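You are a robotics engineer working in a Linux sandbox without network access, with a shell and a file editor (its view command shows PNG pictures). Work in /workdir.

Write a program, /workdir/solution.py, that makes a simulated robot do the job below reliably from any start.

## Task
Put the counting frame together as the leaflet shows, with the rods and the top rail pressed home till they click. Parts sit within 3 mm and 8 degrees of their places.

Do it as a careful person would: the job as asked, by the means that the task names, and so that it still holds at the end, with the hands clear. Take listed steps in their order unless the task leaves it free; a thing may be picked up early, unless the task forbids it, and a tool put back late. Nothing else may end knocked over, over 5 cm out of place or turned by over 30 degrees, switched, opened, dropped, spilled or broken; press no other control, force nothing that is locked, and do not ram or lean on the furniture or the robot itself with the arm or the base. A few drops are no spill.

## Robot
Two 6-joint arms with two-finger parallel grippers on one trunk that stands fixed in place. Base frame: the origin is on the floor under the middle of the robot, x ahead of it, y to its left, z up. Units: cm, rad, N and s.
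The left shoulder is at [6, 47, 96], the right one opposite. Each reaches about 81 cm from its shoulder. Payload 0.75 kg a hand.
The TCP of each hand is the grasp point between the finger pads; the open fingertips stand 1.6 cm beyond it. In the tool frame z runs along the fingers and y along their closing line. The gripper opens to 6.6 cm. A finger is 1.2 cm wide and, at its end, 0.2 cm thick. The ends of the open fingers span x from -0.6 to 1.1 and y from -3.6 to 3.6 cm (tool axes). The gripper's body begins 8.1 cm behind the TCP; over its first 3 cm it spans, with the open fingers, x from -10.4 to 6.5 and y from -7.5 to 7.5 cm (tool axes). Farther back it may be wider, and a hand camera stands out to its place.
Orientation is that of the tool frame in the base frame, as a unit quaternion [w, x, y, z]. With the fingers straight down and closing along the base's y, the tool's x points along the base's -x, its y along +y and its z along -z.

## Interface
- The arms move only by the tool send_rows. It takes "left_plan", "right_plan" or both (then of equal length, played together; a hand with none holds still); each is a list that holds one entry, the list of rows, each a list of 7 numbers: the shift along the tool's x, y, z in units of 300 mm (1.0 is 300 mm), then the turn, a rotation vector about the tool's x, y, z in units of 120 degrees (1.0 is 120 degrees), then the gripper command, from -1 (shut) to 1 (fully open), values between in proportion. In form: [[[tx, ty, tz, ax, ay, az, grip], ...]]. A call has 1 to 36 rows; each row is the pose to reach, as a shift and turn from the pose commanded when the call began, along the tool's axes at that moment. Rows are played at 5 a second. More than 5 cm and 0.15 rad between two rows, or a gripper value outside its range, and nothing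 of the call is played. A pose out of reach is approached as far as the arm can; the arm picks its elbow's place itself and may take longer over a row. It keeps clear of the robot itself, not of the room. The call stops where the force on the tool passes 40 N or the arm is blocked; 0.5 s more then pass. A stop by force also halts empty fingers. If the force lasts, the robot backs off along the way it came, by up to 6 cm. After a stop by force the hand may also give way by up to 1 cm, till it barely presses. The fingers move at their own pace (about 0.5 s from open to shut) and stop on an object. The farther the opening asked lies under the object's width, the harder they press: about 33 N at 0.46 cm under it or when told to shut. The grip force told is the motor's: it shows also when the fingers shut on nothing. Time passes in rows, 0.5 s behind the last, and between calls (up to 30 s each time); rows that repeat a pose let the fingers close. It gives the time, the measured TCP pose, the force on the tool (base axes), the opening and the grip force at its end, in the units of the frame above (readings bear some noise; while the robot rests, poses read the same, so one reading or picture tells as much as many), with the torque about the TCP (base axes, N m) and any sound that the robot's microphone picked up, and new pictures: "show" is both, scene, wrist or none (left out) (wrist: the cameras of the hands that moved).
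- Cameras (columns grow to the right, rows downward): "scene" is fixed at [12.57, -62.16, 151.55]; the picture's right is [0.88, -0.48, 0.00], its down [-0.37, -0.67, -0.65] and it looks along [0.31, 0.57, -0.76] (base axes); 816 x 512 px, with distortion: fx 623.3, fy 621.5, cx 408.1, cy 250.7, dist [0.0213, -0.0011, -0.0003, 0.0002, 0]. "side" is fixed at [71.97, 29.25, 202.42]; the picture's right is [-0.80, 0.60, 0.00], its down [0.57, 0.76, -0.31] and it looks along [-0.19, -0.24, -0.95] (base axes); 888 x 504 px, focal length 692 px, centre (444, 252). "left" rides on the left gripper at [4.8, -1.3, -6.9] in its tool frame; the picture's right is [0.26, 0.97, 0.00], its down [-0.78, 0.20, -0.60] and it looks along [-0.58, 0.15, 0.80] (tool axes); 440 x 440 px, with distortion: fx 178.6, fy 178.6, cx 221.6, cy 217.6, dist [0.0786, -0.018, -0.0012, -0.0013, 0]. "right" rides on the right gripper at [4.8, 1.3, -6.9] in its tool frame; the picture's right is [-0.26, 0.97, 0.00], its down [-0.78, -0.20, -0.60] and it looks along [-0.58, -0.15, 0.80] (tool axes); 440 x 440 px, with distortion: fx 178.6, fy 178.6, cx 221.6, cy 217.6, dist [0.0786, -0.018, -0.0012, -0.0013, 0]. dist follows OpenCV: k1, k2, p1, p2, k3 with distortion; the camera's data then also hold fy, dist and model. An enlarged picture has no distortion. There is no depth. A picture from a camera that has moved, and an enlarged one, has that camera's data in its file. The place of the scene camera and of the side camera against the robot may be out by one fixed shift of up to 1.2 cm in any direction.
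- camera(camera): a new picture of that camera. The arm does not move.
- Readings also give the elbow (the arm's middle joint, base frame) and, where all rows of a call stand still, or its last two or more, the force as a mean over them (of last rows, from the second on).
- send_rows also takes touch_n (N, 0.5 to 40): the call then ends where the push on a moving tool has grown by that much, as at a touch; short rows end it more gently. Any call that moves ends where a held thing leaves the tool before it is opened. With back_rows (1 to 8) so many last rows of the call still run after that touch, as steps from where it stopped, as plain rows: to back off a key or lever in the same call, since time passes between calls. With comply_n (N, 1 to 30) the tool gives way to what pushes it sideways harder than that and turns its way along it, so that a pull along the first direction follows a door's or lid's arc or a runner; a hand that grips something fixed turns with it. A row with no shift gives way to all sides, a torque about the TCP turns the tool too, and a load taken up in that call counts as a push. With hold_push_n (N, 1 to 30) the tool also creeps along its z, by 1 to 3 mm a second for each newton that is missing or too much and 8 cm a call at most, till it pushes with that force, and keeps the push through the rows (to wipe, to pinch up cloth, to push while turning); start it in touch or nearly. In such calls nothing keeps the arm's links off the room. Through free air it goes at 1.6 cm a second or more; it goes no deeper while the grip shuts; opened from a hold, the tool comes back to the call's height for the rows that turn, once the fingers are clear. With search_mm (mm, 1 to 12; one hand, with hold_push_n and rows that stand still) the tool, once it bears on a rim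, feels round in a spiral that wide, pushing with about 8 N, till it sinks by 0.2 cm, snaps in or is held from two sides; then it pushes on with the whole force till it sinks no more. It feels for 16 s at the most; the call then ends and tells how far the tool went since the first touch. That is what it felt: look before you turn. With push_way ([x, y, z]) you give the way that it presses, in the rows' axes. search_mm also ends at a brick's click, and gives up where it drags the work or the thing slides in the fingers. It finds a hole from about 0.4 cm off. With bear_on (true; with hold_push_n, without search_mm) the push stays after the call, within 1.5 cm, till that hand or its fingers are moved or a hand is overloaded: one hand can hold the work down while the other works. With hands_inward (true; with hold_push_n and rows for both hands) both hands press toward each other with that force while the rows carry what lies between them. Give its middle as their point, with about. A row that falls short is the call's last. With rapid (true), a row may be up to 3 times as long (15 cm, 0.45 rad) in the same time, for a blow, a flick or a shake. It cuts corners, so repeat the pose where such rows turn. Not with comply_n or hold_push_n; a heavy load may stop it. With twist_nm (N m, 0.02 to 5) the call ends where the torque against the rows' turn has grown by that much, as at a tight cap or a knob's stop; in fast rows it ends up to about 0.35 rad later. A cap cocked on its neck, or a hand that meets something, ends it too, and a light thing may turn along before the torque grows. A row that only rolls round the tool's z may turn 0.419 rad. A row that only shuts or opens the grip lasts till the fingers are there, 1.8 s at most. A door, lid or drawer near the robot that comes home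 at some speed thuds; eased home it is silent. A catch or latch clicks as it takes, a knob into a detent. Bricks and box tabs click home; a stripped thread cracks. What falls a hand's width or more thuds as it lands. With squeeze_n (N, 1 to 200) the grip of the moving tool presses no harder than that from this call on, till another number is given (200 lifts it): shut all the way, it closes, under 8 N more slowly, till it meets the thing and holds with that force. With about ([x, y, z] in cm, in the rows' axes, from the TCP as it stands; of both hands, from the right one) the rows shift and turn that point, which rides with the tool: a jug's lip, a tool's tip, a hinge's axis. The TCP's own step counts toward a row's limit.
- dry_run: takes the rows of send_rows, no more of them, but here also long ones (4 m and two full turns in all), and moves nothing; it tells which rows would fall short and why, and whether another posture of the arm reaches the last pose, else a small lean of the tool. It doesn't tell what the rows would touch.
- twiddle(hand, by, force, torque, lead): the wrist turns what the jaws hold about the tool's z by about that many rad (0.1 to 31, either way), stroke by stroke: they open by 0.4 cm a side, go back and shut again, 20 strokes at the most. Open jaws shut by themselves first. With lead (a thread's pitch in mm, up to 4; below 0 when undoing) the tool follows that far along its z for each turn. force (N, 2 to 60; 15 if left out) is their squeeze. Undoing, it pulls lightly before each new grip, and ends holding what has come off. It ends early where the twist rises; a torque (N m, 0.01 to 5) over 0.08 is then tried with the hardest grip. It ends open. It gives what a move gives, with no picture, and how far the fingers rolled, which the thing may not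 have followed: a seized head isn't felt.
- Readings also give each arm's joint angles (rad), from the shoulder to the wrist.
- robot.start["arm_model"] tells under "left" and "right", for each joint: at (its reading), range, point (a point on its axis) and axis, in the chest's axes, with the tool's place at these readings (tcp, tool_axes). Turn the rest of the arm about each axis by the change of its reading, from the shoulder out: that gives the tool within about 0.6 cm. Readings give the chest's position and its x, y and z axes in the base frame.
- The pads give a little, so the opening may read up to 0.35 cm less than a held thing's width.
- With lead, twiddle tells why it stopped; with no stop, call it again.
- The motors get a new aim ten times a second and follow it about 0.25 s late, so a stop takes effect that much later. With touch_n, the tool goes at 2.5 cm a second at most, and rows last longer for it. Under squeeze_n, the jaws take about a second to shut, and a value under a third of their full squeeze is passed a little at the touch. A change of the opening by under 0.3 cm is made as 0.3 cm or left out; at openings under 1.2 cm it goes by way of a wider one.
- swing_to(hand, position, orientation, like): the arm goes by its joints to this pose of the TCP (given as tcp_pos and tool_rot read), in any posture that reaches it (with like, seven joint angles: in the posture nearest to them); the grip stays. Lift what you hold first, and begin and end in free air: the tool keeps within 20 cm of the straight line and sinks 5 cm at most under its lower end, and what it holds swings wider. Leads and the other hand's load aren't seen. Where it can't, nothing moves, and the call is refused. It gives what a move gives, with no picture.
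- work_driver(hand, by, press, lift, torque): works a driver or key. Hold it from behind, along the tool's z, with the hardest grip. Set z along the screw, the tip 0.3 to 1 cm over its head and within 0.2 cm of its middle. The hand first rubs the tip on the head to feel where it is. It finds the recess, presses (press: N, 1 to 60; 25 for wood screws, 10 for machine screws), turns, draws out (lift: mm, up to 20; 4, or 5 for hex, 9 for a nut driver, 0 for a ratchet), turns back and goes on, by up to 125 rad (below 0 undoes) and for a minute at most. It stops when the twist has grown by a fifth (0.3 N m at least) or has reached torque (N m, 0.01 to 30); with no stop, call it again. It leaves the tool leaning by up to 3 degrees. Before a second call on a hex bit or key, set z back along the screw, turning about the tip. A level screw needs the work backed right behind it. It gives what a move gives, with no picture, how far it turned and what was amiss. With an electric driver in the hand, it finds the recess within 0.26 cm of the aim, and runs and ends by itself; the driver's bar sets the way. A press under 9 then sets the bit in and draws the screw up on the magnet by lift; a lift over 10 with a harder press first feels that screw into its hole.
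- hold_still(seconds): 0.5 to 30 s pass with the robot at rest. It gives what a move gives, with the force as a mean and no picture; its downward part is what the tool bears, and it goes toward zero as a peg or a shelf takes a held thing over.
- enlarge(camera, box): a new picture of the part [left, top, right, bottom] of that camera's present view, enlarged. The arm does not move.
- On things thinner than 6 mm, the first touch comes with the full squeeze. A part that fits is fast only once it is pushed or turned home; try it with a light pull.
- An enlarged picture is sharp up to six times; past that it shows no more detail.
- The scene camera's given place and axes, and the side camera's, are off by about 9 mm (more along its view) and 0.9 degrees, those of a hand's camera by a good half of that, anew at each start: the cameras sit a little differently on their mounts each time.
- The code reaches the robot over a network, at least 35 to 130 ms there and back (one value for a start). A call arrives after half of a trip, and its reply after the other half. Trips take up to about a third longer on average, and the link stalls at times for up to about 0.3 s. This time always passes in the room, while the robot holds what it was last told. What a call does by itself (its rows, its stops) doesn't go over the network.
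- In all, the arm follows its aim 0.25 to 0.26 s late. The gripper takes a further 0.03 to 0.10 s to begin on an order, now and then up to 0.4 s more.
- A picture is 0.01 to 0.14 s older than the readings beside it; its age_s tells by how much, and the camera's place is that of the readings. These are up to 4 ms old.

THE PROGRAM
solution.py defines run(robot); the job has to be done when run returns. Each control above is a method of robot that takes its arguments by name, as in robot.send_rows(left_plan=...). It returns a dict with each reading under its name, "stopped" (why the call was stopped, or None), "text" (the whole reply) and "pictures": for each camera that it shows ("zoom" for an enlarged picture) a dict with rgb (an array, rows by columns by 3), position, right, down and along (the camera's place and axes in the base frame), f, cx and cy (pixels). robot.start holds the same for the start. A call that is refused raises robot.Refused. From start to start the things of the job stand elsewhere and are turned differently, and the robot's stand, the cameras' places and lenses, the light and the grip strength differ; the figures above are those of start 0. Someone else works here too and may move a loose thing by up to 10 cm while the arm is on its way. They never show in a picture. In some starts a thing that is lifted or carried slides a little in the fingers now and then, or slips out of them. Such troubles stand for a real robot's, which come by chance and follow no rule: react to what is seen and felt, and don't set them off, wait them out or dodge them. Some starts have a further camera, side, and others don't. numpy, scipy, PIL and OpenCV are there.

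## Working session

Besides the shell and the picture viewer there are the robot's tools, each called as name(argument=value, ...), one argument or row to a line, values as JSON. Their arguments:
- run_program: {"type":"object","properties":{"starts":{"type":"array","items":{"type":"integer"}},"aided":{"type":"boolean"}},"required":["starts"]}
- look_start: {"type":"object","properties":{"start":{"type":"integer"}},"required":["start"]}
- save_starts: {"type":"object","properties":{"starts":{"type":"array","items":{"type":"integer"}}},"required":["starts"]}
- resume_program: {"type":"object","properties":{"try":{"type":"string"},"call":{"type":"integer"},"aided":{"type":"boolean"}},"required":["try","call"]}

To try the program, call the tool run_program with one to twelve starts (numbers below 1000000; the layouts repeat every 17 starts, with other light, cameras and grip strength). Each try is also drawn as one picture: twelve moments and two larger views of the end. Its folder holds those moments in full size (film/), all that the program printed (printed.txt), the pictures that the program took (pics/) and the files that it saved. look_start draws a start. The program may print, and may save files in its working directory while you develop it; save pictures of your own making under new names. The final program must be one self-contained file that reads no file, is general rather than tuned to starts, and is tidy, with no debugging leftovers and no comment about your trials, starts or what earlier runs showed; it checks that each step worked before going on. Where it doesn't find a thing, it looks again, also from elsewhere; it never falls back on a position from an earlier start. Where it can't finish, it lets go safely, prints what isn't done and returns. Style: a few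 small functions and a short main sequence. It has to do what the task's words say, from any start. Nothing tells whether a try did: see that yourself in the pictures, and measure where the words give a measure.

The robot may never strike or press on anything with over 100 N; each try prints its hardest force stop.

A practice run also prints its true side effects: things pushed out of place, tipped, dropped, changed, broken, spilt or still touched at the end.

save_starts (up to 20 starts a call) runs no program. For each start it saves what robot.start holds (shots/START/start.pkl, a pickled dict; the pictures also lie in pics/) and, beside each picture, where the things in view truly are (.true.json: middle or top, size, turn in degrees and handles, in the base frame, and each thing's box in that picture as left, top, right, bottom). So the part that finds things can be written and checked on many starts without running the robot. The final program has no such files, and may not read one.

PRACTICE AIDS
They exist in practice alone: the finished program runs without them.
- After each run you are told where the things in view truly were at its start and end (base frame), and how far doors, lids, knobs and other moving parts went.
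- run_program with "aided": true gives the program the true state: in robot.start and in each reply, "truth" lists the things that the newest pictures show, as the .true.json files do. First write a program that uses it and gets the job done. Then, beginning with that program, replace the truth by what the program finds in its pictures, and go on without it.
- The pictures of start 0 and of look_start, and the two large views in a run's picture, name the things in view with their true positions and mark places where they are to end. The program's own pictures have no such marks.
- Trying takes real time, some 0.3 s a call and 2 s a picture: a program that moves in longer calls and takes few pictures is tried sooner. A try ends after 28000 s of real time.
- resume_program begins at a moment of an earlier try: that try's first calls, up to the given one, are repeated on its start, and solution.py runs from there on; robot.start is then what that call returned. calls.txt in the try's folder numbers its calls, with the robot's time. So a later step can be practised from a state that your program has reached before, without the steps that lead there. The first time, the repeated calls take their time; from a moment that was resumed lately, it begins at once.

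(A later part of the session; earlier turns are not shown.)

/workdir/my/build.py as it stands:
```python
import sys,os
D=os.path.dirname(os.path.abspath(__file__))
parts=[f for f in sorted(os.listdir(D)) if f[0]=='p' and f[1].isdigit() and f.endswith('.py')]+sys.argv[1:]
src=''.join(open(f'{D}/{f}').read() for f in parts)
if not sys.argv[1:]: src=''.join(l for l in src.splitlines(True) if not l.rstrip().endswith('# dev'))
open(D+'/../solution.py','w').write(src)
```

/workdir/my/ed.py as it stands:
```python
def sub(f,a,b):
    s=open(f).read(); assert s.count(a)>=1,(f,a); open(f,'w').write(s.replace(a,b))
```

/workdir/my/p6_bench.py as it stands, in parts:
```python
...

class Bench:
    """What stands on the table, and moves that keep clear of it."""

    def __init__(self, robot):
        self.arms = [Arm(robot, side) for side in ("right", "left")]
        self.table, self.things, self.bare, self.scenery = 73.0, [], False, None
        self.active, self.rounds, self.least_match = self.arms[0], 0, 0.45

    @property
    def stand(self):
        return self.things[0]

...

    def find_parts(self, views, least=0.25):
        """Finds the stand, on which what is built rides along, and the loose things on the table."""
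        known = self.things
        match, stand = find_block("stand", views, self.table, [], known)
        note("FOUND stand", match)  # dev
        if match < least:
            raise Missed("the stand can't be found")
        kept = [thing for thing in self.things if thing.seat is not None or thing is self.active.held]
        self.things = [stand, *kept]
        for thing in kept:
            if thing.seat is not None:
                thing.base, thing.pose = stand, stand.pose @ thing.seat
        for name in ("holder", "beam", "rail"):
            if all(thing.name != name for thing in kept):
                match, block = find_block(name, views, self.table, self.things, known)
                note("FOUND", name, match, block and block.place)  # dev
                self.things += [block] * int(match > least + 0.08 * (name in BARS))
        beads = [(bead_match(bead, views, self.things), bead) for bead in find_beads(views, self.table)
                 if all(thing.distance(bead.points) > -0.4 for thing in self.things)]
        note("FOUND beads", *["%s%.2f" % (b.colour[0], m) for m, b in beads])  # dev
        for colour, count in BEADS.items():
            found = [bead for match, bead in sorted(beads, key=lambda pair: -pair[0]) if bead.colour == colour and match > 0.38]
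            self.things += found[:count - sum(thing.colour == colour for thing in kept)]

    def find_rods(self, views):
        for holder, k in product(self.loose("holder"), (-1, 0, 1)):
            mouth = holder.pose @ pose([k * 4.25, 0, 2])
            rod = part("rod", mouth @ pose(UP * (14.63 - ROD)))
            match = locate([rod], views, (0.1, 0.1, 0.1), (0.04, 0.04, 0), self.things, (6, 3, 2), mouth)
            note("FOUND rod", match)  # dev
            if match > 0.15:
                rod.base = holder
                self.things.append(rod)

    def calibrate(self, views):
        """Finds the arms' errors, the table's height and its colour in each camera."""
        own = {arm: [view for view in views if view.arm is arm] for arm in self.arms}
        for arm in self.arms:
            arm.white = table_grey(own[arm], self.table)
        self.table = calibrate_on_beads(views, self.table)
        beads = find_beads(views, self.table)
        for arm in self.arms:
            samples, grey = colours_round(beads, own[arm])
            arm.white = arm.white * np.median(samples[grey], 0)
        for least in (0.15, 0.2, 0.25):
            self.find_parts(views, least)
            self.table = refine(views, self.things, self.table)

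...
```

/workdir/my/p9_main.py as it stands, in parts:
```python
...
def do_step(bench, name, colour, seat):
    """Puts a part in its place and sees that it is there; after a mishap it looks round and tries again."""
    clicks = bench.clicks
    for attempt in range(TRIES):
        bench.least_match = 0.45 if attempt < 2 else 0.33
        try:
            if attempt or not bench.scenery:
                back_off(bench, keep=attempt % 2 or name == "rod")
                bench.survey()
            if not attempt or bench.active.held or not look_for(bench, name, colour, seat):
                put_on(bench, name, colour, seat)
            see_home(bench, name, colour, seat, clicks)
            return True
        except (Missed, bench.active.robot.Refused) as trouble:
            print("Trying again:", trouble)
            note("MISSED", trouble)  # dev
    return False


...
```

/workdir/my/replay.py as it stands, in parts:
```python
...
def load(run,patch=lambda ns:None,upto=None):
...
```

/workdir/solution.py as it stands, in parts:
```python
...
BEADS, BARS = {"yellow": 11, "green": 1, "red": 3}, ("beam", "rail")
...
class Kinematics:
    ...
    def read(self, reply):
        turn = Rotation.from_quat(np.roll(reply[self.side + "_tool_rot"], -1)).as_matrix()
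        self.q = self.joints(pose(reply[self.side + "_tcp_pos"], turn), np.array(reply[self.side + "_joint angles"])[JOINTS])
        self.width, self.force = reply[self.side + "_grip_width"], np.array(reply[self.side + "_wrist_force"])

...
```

View /workdir/my/m.png

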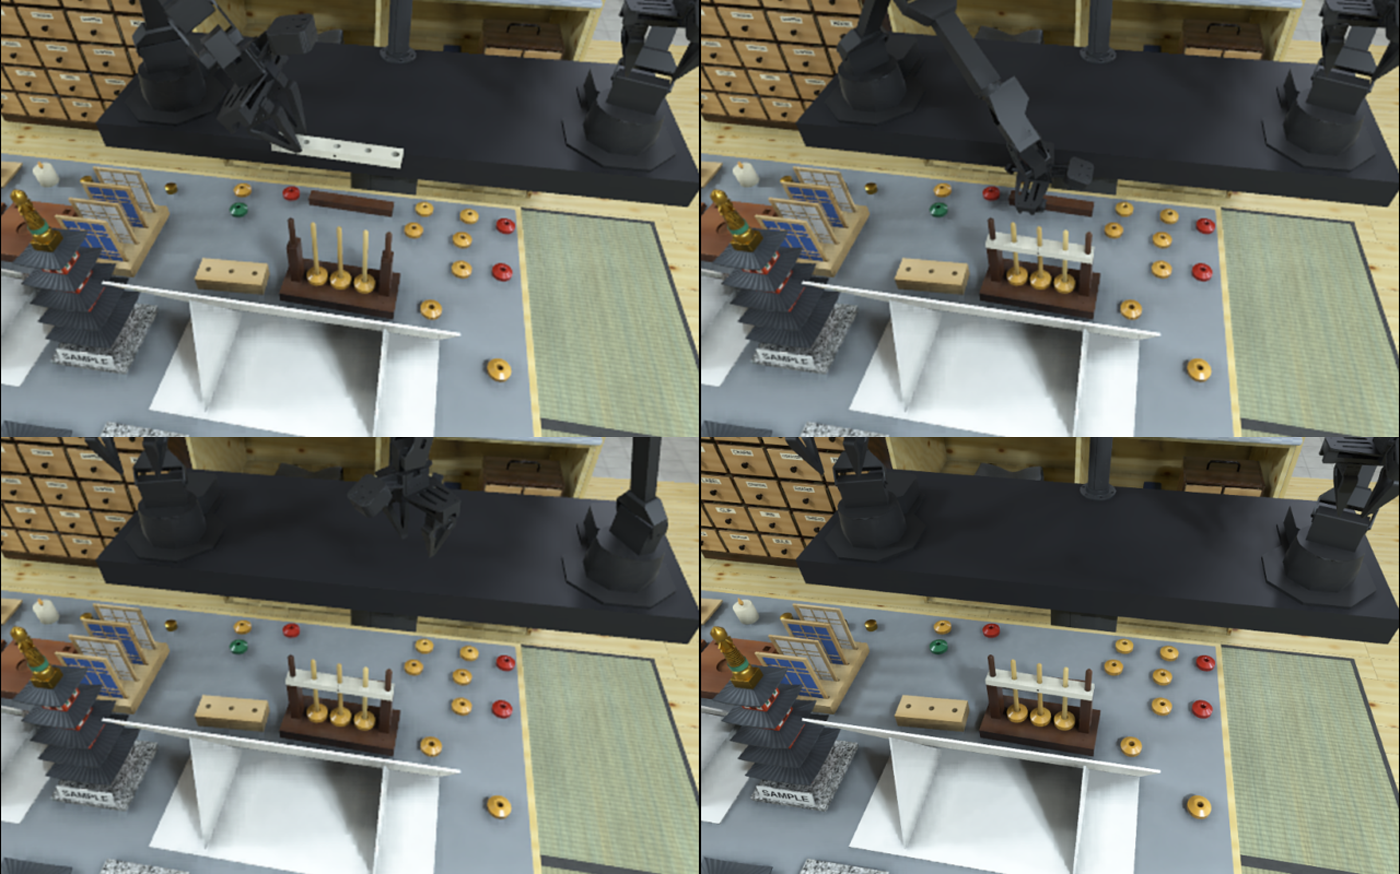

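```bash
cd /workdir/my; grep -E "FOUND (rail|stand)" ../runs/026_start144/log.txt | tail -7; python - <<'E'
import pickle
L=pickle.load(open('../runs/026_start144/rec.pkl','rb'))['log']
for n,k,r in L[781:]: print(n,[ (s,r.get(s+'_tcp_pos'),r.get(s+'_grip_width')) for s in('left','right') if s+'_plan' in k],r.get('heard'))
from ed import sub
sub('p6_bench.py','def find_parts(self, views, least=0.25):','def find_parts(self, views, leniency=0.0):')
sub('p6_bench.py','        if match < least:\n','        if match < LEAST_MATCH["stand"] - leniency:\n')
sub('p6_bench.py','int(match > least + 0.08 * (name in BARS))','int(match > LEAST_MATCH[name] - leniency)')
sub('p6_bench.py','''        for least in (0.15, 0.2, 0.25):
            self.find_parts(views, least)''','''        for leniency in (0.08, 0.04, 0):
            self.find_parts(views, leniency)''')
sub('p6_bench.py','and match > 0.38]','and match > LEAST_MATCH["bead"]]')
sub('p6_bench.py','            if match > 0.15:\n','            if match > LEAST_MATCH["rod"]:\n')
sub('p6_bench.py','\n\n\nclass Bench:','\nLEAST_MATCH = {"stand": 0.18, "holder": 0.25, "beam": 0.33, "rail": 0.33, "bead": 0.38, "rod": 0.15}\n\n\nclass Bench:')
sub('p6_bench.py','self.least_match','self.close_match');sub('p8_job.py','bench.least_match','bench.close_match');sub('p9_main.py','bench.least_match','bench.close_match')
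E
python build.py; wc ../solution.py; awk 'length>125{print FILENAME": "FNR": "length}' p[1-9]_*.py | grep -v xxx | wc -l; grep -n -v "# dev" p[1-9]_*.py | awk -F: '{l=$0; sub(/^[^:]*:[^:]*:/,"",l); if (length(l)>125) print $1":"$2": "l}' | sed 's/:  */: /'; python -m pyflakes ../solution.py 2>&1 | head
```

```text
[526] FOUND rail 0.55 [24.58 -4.3  72.71]
[566] FOUND stand 0.39
[566] FOUND rail 0.55 [24.59 -4.32 72.71]
[682] FOUND stand 0.31
[722] FOUND stand 0.34
[722] FOUND rail 0.52 [36.63 -4.07 72.71]
[773] FOUND stand 0.28
send_rows [('left', [36.95, 1.29, 76.07], 2.52)] None
send_rows [('left', [37.04, 1.32, 76.03], 3.2)] None
send_rows [('left', [36.79, 2.45, 79.69], 3.2)] None
send_rows [('left', [36.37, 2.62, 92.34], 3.2)] None
send_rows [('left', [20.89, 41.33, 107.26], 3.2)] None
 1368  8635 67447 ../solution.py
26
p2_vision.py:123: offsets, scores, weights = (np.concatenate([getattr(t, key) for t in traces]) for key in ("offsets", "scores", "weights"))
p2_vision.py:151: return sum(np.minimum(trace.matches() / ample, 1) @ trace.weights for trace in own) / (8 + sum(trace.count for trace in own))
p3_arm.py:13: fingers = [Solid([[x, side * (width / 2 + face[2]), z] for z, *faces in FINGER[k:k + 2] for face in faces for x in face[:2]])
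p3_arm.py:16: ((-3.9, 3.1), (-3, 3), (-23, -7.3)), ((-11.4, -3), (-2.4, 2.4), (-13.6, -9.4)), ((3, 6.4), (-2.2, 2.2), (-9, -7.2))]
p5_find.py:125: out = np.maximum(abs(x * np.cos(angle) + y * np.sin(angle)) - length, abs(y * np.cos(angle) - x * np.sin(angle)) - width)
p5_find.py:128: return [pose([*GRID[cell], table], UP * angles[scores[:, cell[0], cell[1]].argmax()]) for cell in peaks(scores.max(0), 0.1, 13)]
p5_find.py:210: self.layers = [(depth_in(~blocked), np.full(bare.shape, table + 2.5)), (depth_in(~tall), table + 14.5 + 1.2 * depth_in(tall))]
p6_bench.py:28: return [thing for thing in self.things if thing.name == name and thing.seat is None and colour in (None, thing.colour)]
p6_bench.py:95: goal = arm.posture(facing(place + np.array([-abs(change), 2 * change, abs(change)]), azimuth, pitch + 4 * change, roll))
p6_bench.py:124: found = [bead for match, bead in sorted(beads, key=lambda pair: -pair[0]) if bead.colour == colour and match > LEAST_MATCH["bead"]]
p6_bench.py:156: self.bare = self.bare | bare_table(views, self.table, min(thing.place[0] for thing in self.things if thing is not self.active.held))
p7_plan.py:11: BAR_HOLDS = [hold((-x, 0, 0.12), CORNER, pitch) for x, pitch in ((5.3, 42), (5.3, 35), (5.3, 50), (6.6, 45), (6.6, 52), (4, 25), (2, 10))]
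p7_plan.py:13: "rod": [hold((0, 0, height), PAD, pitch) for height, pitch in ((10.5, 40), (9.3, 45), (12, 35), (8.3, 50), (12.5, 30))],
p7_plan.py:64: for (rank, grasp), arm in product(enumerate([*HOLDS[name], *more]), sorted(bench.arms, key=lambda arm: arm is not bench.active)):
p7_plan.py:78: room = np.minimum(bench.scenery.room + 1.5, depth_in(~footprints([t for t in bench.things if t.place[2] < bench.table + 3 and t not in leaving])))
p7_plan.py:81: cells = peaks(np.minimum(room, size[1] + 3.5) - 0.08 * norm(GRID - [40, -4], axis=2) + 10 * (room > size[1] + 1.5), 5, 13)
p8_job.py:6: SLIDES = sorted((pose([x, 0, z], [0, turn, 0]) for x, z, turn in product((0, -0.3, 0.3, -0.7, 0.7), (0, -0.3, 0.3, -0.7, 0.7), (0, -0.15, 0.15))),
p8_job.py:43: match = search(thing, view, starts, (0.2, 0.05, 0.2), (0.02, 0.01 if glossy else 0.08, 0.02), bench.things, (20, 14, 10, 5, 3, 2), pads,
p8_job.py:135: room, end = best_spin(bench, arm, arm.held, bench.stand.pose @ mouth, inverse(arm.in_hand), TO_PLACE[name], WIDTH[name] + SLACK)
p8_job.py:235: match = search(thing, view, starts, (0.05, 0.05, play), tilt, bench.things, (max(4, 20 * play), 4, 2, 2), None, FAINT)
p9_main.py:16: return [*row("rod", SOCKET), *(step for k, colours in enumerate(layers) for step in row("bead", BASE + BEAD * (k + 0.5), colours)),
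p9_main.py:17: ("beam", None, pose(UP * SHOULDER)), *row("bead", SHOULDER + 1.2 + BEAD / 2, ("red",) * 3), ("rail", None, pose(UP * CROWN))]
python3.13: No module named pyflakes
```

```bash
cd /workdir/my && wc -l p?_*.py && cat build.py && cat p1_geo.py p2_vision.py
```

```text
  182 p1_geo.py
  163 p2_vision.py
   67 p3_arm.py
  161 p4_motion.py
  214 p5_find.py
  157 p6_bench.py
  113 p7_plan.py
  241 p8_job.py
   94 p9_main.py
 1392 total
import sys,os
D=os.path.dirname(os.path.abspath(__file__))
parts=[f for f in sorted(os.listdir(D)) if f[0]=='p' and f[1].isdigit() and f.endswith('.py')]+sys.argv[1:]
src=''.join(open(f'{D}/{f}').read() for f in parts)
if not sys.argv[1:]: src=''.join(l for l in src.splitlines(True) if not l.rstrip().endswith('# dev'))
open(D+'/../solution.py','w').write(src)
"""Assembles the counting frame: three rods, four layers of beads, the beam, three red beads and the top rail.

The hand cameras find the parts by fitting their edges; the same fit calibrates the arms. Lengths are in cm.
"""
from functools import lru_cache
from itertools import combinations, product

import cv2
import numpy as np
from scipy.optimize import least_squares
from scipy.spatial import ConvexHull
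from scipy.spatial.transform import Rotation

UP = np.array([0.0, 0.0, 1.0])


class Missed(Exception):
    """A step went wrong; it may be tried again."""


# ---------------------------------------------------------------- geometry

def pose(place=(0, 0, 0), turn=(0, 0, 0)):
    """A 4x4 pose from a place and a rotation vector or matrix."""
    out = np.eye(4)
    out[:3, :3] = cv2.Rodrigues(np.array(turn, float))[0] if np.ndim(turn) == 1 else turn
    out[:3, 3] = place
    return out


def twist(frame):
    """The shift and the rotation vector of a pose."""
    return np.concatenate([frame[:3, 3], cv2.Rodrigues(np.ascontiguousarray(frame[:3, :3]))[0].ravel()])


def apply(frame, points):
    return np.asarray(points, float) @ frame[:3, :3].T + frame[:3, 3]


def levelled(frame):
    return pose(frame[:3, 3], UP * np.arctan2(frame[1, 0], frame[0, 0]))


def unit(v):
    return v / (norm(v, axis=-1, keepdims=True) + 1e-12)


inverse, norm = np.linalg.inv, np.linalg.norm


class Solid:
    """A convex body: its face planes, and points along its edges with the two faces that meet there."""

    def __init__(self, corners, spacing=0.4):
        self.corners = np.array(corners, float)
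        hull = ConvexHull(self.corners)
        self.planes = np.unique(hull.equations.round(5), axis=0)
        self.middle = (self.corners.min(0) + self.corners.max(0)) / 2
        self.radius = norm(self.corners - self.middle, axis=1).max()
        rows = []
        for i, k in np.ndindex(hull.neighbors.shape):
            one, other = hull.equations[[i, hull.neighbors[i, k]], :3]
            if hull.neighbors[i, k] > i and one @ other < 0.9999:
                a, b = self.corners[np.delete(hull.simplices[i], k)]
                count = max(1, round(norm(b - a) / spacing))
                rows += [[a + (b - a) * (s + 0.5) / count, unit(b - a), one, other] for s in range(count)]
        self.edges = np.array(rows)

    def distance(self, points):
        return (points @ self.planes[:, :3].T + self.planes[:, 3]).max(-1)

    def hides(self, eye, points, margin):
        """Which of the points the body, grown by the margin, hides from the eye."""
        height = self.planes[:, :3] @ eye + self.planes[:, 3] - margin
        rate = (points - eye) @ self.planes[:, :3].T
        cut = -height / np.where(abs(rate) < 1e-9, 1e-9, rate)
        enter = np.where(rate <= -1e-9, cut, 0).max(1)
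        leave = np.where(rate > -1e-9, cut, 1).min(1)
        return np.maximum(enter, 0) < np.minimum(leave, 1)


def box(x, y, z, spacing=0.4):
    return Solid(list(product(x, y, z)), spacing)


def ring(count):
    angles = np.arange(count) * 2 * np.pi / count
    return np.c_[np.cos(angles), np.sin(angles), np.zeros(count)]


def lathe(profile, x=0.0, sides=16):
    """A body of revolution about an upright axis, from (radius, height) pairs."""
    return Solid(np.concatenate([ring(sides) * radius + [x, 0, z] for radius, z in profile]))


def rim(x, z, radius, facing=1):
    """Edge points round a hole in a level face."""
    out = ring(14)
    return np.stack([[x, 0, z] + radius * out, np.cross(UP, out), -out, facing * UP + 0 * out], 1)


class Thing:
    """Convex bodies and holes of one colour, with a pose, and perhaps a base on which it rides and its seat there."""

    def __init__(self, name, colour, solids, holes=(), frame=np.eye(4)):
        self.name, self.colour, self.solids, self.pose = name, colour, list(solids), frame
        self.base, self.seat = None, None
        self.holes = np.concatenate([np.zeros((0, 4, 3)), *holes])
        self.edges = np.concatenate([solid.edges for solid in self.solids])

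    @property
    def place(self):
        return self.pose[:3, 3]

    @property
    def points(self):
        return apply(self.pose, self.edges[:, 0])

    def distance(self, points):
        """How near the nearest of the points comes; 3 stands for anything farther."""
        points = apply(inverse(self.pose), points)
        near = [(solid, points[norm(points - solid.middle, axis=1) < solid.radius + 3]) for solid in self.solids]
        return min(solid.distance(close).min(initial=3.0) for solid, close in near)

    def outline(self, eye, fine):
        """The edge points that face the eye: place, tangent, way out, and whether the colour changes there."""
        front = np.einsum("nij,nj->ni", self.edges[:, 2:], eye - self.edges[:, 0]) > 0
        border = front[:, 0] != front[:, 1]
        shown = border | front.all(1) & ((self.edges[:, 2] * self.edges[:, 3]).sum(1) < (0.87 if fine else 0.6))
        edges = self.edges[shown]
        holes = self.holes[(self.holes[:, 3] * unit(eye - self.holes[:, 0])).sum(1) > 0.25]
        return (np.r_[edges[:, 0], holes[:, 0]], np.r_[edges[:, 1], holes[:, 1]],
                np.r_[unit(edges[:, 2] + edges[:, 3]), holes[:, 2]], np.r_[border[shown], [True] * len(holes)] > 0)

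    def hides(self, eye, points, margin):
        back = inverse(self.pose)
        eye, points = apply(back, eye), apply(back, points)
        rays = unit(points - eye)
        hidden = np.zeros(len(points), bool)
        for solid in self.solids:
            way = solid.middle - eye
            near = way @ way - (rays @ way) ** 2 < (solid.radius + 0.5) ** 2
            if near.any():
                hidden[near] |= solid.hides(eye, points[near], margin)
        return hidden


def move(group, frame):
    """Gives the first of some things a new pose; the others ride along."""
    motion = frame @ inverse(group[0].pose)
    for thing in group:
        thing.pose = motion @ thing.pose


# ---------------------------------------------------------------- the parts

PITCH, SPAN, ROD, BEAD = 4.2, 7.8, 16.0, 1.9
SOCKET, BASE, SHOULDER, CROWN, PIN = 1.0, 2.4, 11.55, 16.2, 17.3
BEADS, BARS = {"yellow": 11, "green": 1, "red": 3}, ("beam", "rail")


def peg(radius, tip, low, high, x=0.0):
    return lathe([(tip, low), (radius, low + 0.42), (radius, high - 0.42), (tip, high)], x)


# Colour, bodies and holes. Beads are centred on their middle, the rest on their underside.
SHAPES = {
    "stand": ("brown", [box((-10, 10), (-4.2, 4.2), (0.15, BASE))]
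              + [box((x - 0.88, x + 0.88), (-1.28, 1.28), (2, SHOULDER)) for x in (-SPAN, SPAN)]
              + [peg(0.495, 0.22, 10.8, PIN, x) for x in (-SPAN, SPAN)], [rim(k * PITCH, BASE, 0.4) for k in (-1, 0, 1)]),
    "holder": ("wood", [box((-6, 6), (-2.4, 2.4), (0.15, 3.07))], []),
    "beam": ("white", [box((-8.7, 8.7), (-1.3, 1.3), (0, 1.2))],
             [rim(x, z, radius, up) for z, up in ((0, -1), (1.2, 1))
              for x, radius in ((-SPAN, 0.51), (-PITCH, 0.43), (0, 0.43), (PITCH, 0.43), (SPAN, 0.51))]),
    "rail": ("brown", [box((-8.7, 8.7), (-1.3, 1.3), (0, 1.9))], []),
    "rod": ("wood", [peg(0.405, 0.18, 0, ROD)], []),
    "bead": (None, [lathe([(0.957, -0.95), (1.82, -0.406), (1.82, 0.406), (0.957, 0.95)], sides=28)],
             [rim(0, up * 0.86, 0.44, up) for up in (-1, 1)])}


def part(name, frame, colour=None):
    return Thing(name, colour or SHAPES[name][0], *SHAPES[name][1:], frame)


# ---------------------------------------------------------------- seeing

# Bounds of log(red / green), log(green / blue) and log brightness, against the table's grey.
COLOURS = {"yellow": ((0.12, 0.40, -0.8), (0.70, 3.0, 1.0)), "red": ((0.55, -0.2, -1.6), (3.0, 0.9, 0.6)),
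           "green": ((-3.0, 0.05, -1.6), (-0.22, 0.9, 0.5)), "wood": ((0.06, 0.24, -0.9), (0.50, 1.1, 1.0)),
           "brown": ((0.11, -0.05, -3.0), (0.85, 0.48, 0.1)), "white": ((-0.08, -0.06, 0.22), (0.08, 0.2, 1.5)),
           "black": ((-0.15, -0.15, -4.0), (0.15, 0.15, -0.6))}


def likeness(rgb, colour, shade=0.0):
    """How well pixels match a colour, from 0 to 1, even where they are so much darker."""
    log = np.log(rgb + 0.03)
    traits = np.stack([log[..., 0] - log[..., 1], log[..., 1] - log[..., 2], log[..., :2].mean(-1)], -1)
    low, high = COLOURS[colour]
    return np.clip(0.5 + np.minimum(traits - low + UP * shade, high - traits) / (0.08, 0.12, 0.2), 0, 1).prod(-1)


def camera_pose(picture):
    axes = np.c_[picture["right"], picture["down"], picture["along"]]
    return pose(picture["position"], Rotation.from_matrix(axes).as_matrix())


class View:
    """A picture of a hand's camera, with the arm's posture."""

    def __init__(self, picture, arm, enlarged=False):
        self.enlarged = enlarged
        self.arm, self.q = arm, arm.joints(camera_pose(picture) @ inverse(arm.mount), arm.q)
        self.rgb = cv2.GaussianBlur(picture["rgb"].astype(np.float32), (0, 0), 0.7)
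        self.focal = np.array([picture["f"], picture.get("fy", picture["f"])])
        self.centre = np.array([picture["cx"], picture["cy"]]) - 0.5
        self.dist = np.array(picture.get("dist", np.zeros(5)))
        solids = hand_solids(round(arm.width, 1))
        self.tips, self.fingers = Thing("tips", "black", solids[:2]), Thing("fingers", "black", solids[2:4])
        self.update()

    def update(self):
        self.tool = self.tips.pose = self.fingers.pose = self.arm.tool(self.q)
        self.pose = self.tool @ self.arm.mount @ pose(self.arm.errors[6:9], self.arm.errors[9:])
        self.eye, self.back = self.pose[:3, 3], inverse(self.pose)

    def pixels(self, points):
        local = apply(self.back, points)
        flat = np.clip(local[..., :2] / np.maximum(local[..., 2:], 1e-3), -1.5, 1.5)
        k1, k2, p1, p2, k3 = self.dist
        r2 = (flat * flat).sum(-1, keepdims=True)
        grow = 1 + r2 * (k1 + r2 * (k2 + r2 * k3)) + 2 * flat @ [[p2], [p1]]
        return (flat * grow + r2 * [p2, p1]) * self.focal + self.centre

    def shows(self, points, others=(), own=None):
        """Which points lie in the picture, clear of the fingers and of other things."""
        pixels = self.pixels(points)
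        seen = ((pixels > 3) & (pixels < np.array(self.rgb.shape[1::-1]) - 4)).all(-1)
        for other in (self.tips, self.fingers, *others):
            if other is not own and seen.any():
                seen[seen] = ~other.hides(self.eye, points[seen], 0.1)
        return seen

    def colours(self, pixels):
        return cv2.remap(self.rgb, pixels.astype(np.float32), None, cv2.INTER_CUBIC,
                         borderMode=cv2.BORDER_REPLICATE).clip(0) / self.arm.white


class Trace:
    """A thing's outline in a view, and the picture's edges on short lines across it."""

    def __init__(self, view, thing, reach, others):
        self.view, self.thing = view, thing
        points, tangents, outs, border = thing.outline(apply(inverse(thing.pose), view.eye), view.enlarged)
        world = apply(thing.pose, points)
        seen = view.shows(world, others, thing)
        if len(thing.solids) > 1 and seen.any():
            seen[seen] = ~thing.hides(view.eye, world[seen] + 0.05 * unit(view.eye - world[seen]), -0.005)
        self.points, self.count = points[seen], seen.sum()
        if not self.count:
            return
        self.pixels = self.project(self.points)
        along = self.project(self.points + 0.05 * tangents[seen]) - self.pixels
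        self.weights, along = norm(along, axis=1) / norm(along, axis=1).mean(), unit(along)
        across = along[:, ::-1] * [1, -1]
        outward = self.project(self.points + 0.05 * outs[seen]) - self.pixels
        self.across = across * np.sign((across * outward).sum(1))[:, None]
        steps = np.arange(-reach - 2, reach + 2.1, 0.5)
        lines = self.pixels[:, None] + self.across[:, None] * steps[:, None]
        rgb = sum(view.colours(lines + side * along[:, None]) for side in (-1, 0, 1)) / 3
        slope = norm(rgb[:, 4:-2] - rgb[:, 2:-4], axis=2)
        before, here, after = slope[:, :-2], slope[:, 1:-1], slope[:, 2:]
        contrast = here / (0.3 + rgb[:, 4:-4].mean(2))
        inner = likeness(rgb[:, :-8], thing.colour, 1.5 * (thing is view.arm.held))
        outer = likeness(rgb[:, 8:], thing.colour)
        fitting = np.where(border[seen, None], (0.1 + 0.9 * inner) * (1 - 0.7 * outer), 0.1 + 0.4 * inner * outer)
        fitting = 0.7 + 0.3 * fitting if view.enlarged else fitting
        self.scores = ((here > before) & (here >= after)) * fitting * contrast ** 2 / (contrast ** 2 + 0.01)
        self.offsets = steps[4:-4] + np.clip(0.25 * (after - before) / (2 * here - before - after + 1e-9), -0.3, 0.3)

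    def project(self, points):
        return self.view.pixels(apply(self.thing.pose, points))

    def moved(self):
        return ((self.project(self.points) - self.pixels) * self.across).sum(1)

    def matches(self):
        """How well each outline point lies on an edge, from 0 to 1."""
        return np.where(abs(self.offsets - self.moved()[:, None]) < 1.2, self.scores, 0).max(1)


def fit(pairs, arrange, count, others=(), reaches=(10, 5, 2.5, 2)):
    """Finds the unknowns, in units of their spread, with which arrange lays the things' outlines on the edges."""
    unknowns, traces = np.zeros(count), []
    for reach in reaches:
        arrange(unknowns)
        traces = [Trace(view, thing, reach, others) for view, thing in pairs]
        traces = [trace for trace in traces if trace.count]
        if not traces:
            break
        slopes = []
        for nudge in np.eye(count) * 1e-3:
            arrange(unknowns + nudge)
            slopes.append(np.concatenate([trace.moved() for trace in traces]) * 1e3)
        slopes, step = np.array(slopes), np.zeros(count)
        offsets, scores, weights = (np.concatenate([getattr(t, key) for t in traces]) for key in ("offsets", "scores", "weights"))
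        for blur in np.geomspace(reach * 0.6, reach * 0.25, 10):
            votes = scores * np.exp(-0.5 * ((offsets - (step @ slopes)[:, None]) / blur) ** 2)
            weighted = slopes * weights / (votes.sum(1) + 0.15) / max(1.0, blur) ** 2
            step = np.linalg.solve((weighted * votes.sum(1)) @ slopes.T + np.eye(count),
                                   weighted @ (votes * offsets).sum(1) - unknowns)
        unknowns += step
    arrange(unknowns)
    return traces


def locate(group, views, shift, turn, others=(), reaches=(10, 5, 2.5, 2), pivot=None, ample=1.0):
    """Fits things as one body, free by so many cm and rad about a pivot's axes.

    Gives the share of the first one's outline that lies on edges; an edge counts fully from the ample score on.
    """
    guesses, pivot = [thing.pose for thing in group], group[0].pose if pivot is None else pivot
    spread = np.concatenate([np.broadcast_to(shift, 3), np.broadcast_to(turn, 3)])

    def arrange(unknowns):
        motion = pivot @ pose(*np.split(unknowns * spread, 2)) @ inverse(pivot)
        for thing, guess in zip(group, guesses):
            thing.pose = motion @ guess

    firm = [thing for thing in group if thing is group[0] or thing.seat is not None]
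    traces = fit(list(product(views, firm)), arrange, 6, others, reaches)
    locate.traces = traces  # dev
    own = [trace for trace in traces if trace.thing is group[0]]
    return sum(np.minimum(trace.matches() / ample, 1) @ trace.weights for trace in own) / (8 + sum(trace.count for trace in own))


def search(thing, view, starts, *freedom):
    """Fits a thing from one first guess after another till it matches well enough; gives the best match."""
    best = -1.0, thing.pose
    for tried, thing.pose in enumerate(starts):
        best = max(best, (locate([thing], [view], *freedom), thing.pose), key=lambda pair: pair[0])
        if best[0] > 0.8 - 0.02 * min(tried, 10):
            break
    match, thing.pose = best
    locate([thing], [view], 0, 0, freedom[2], (2,))  # dev
    return match
```

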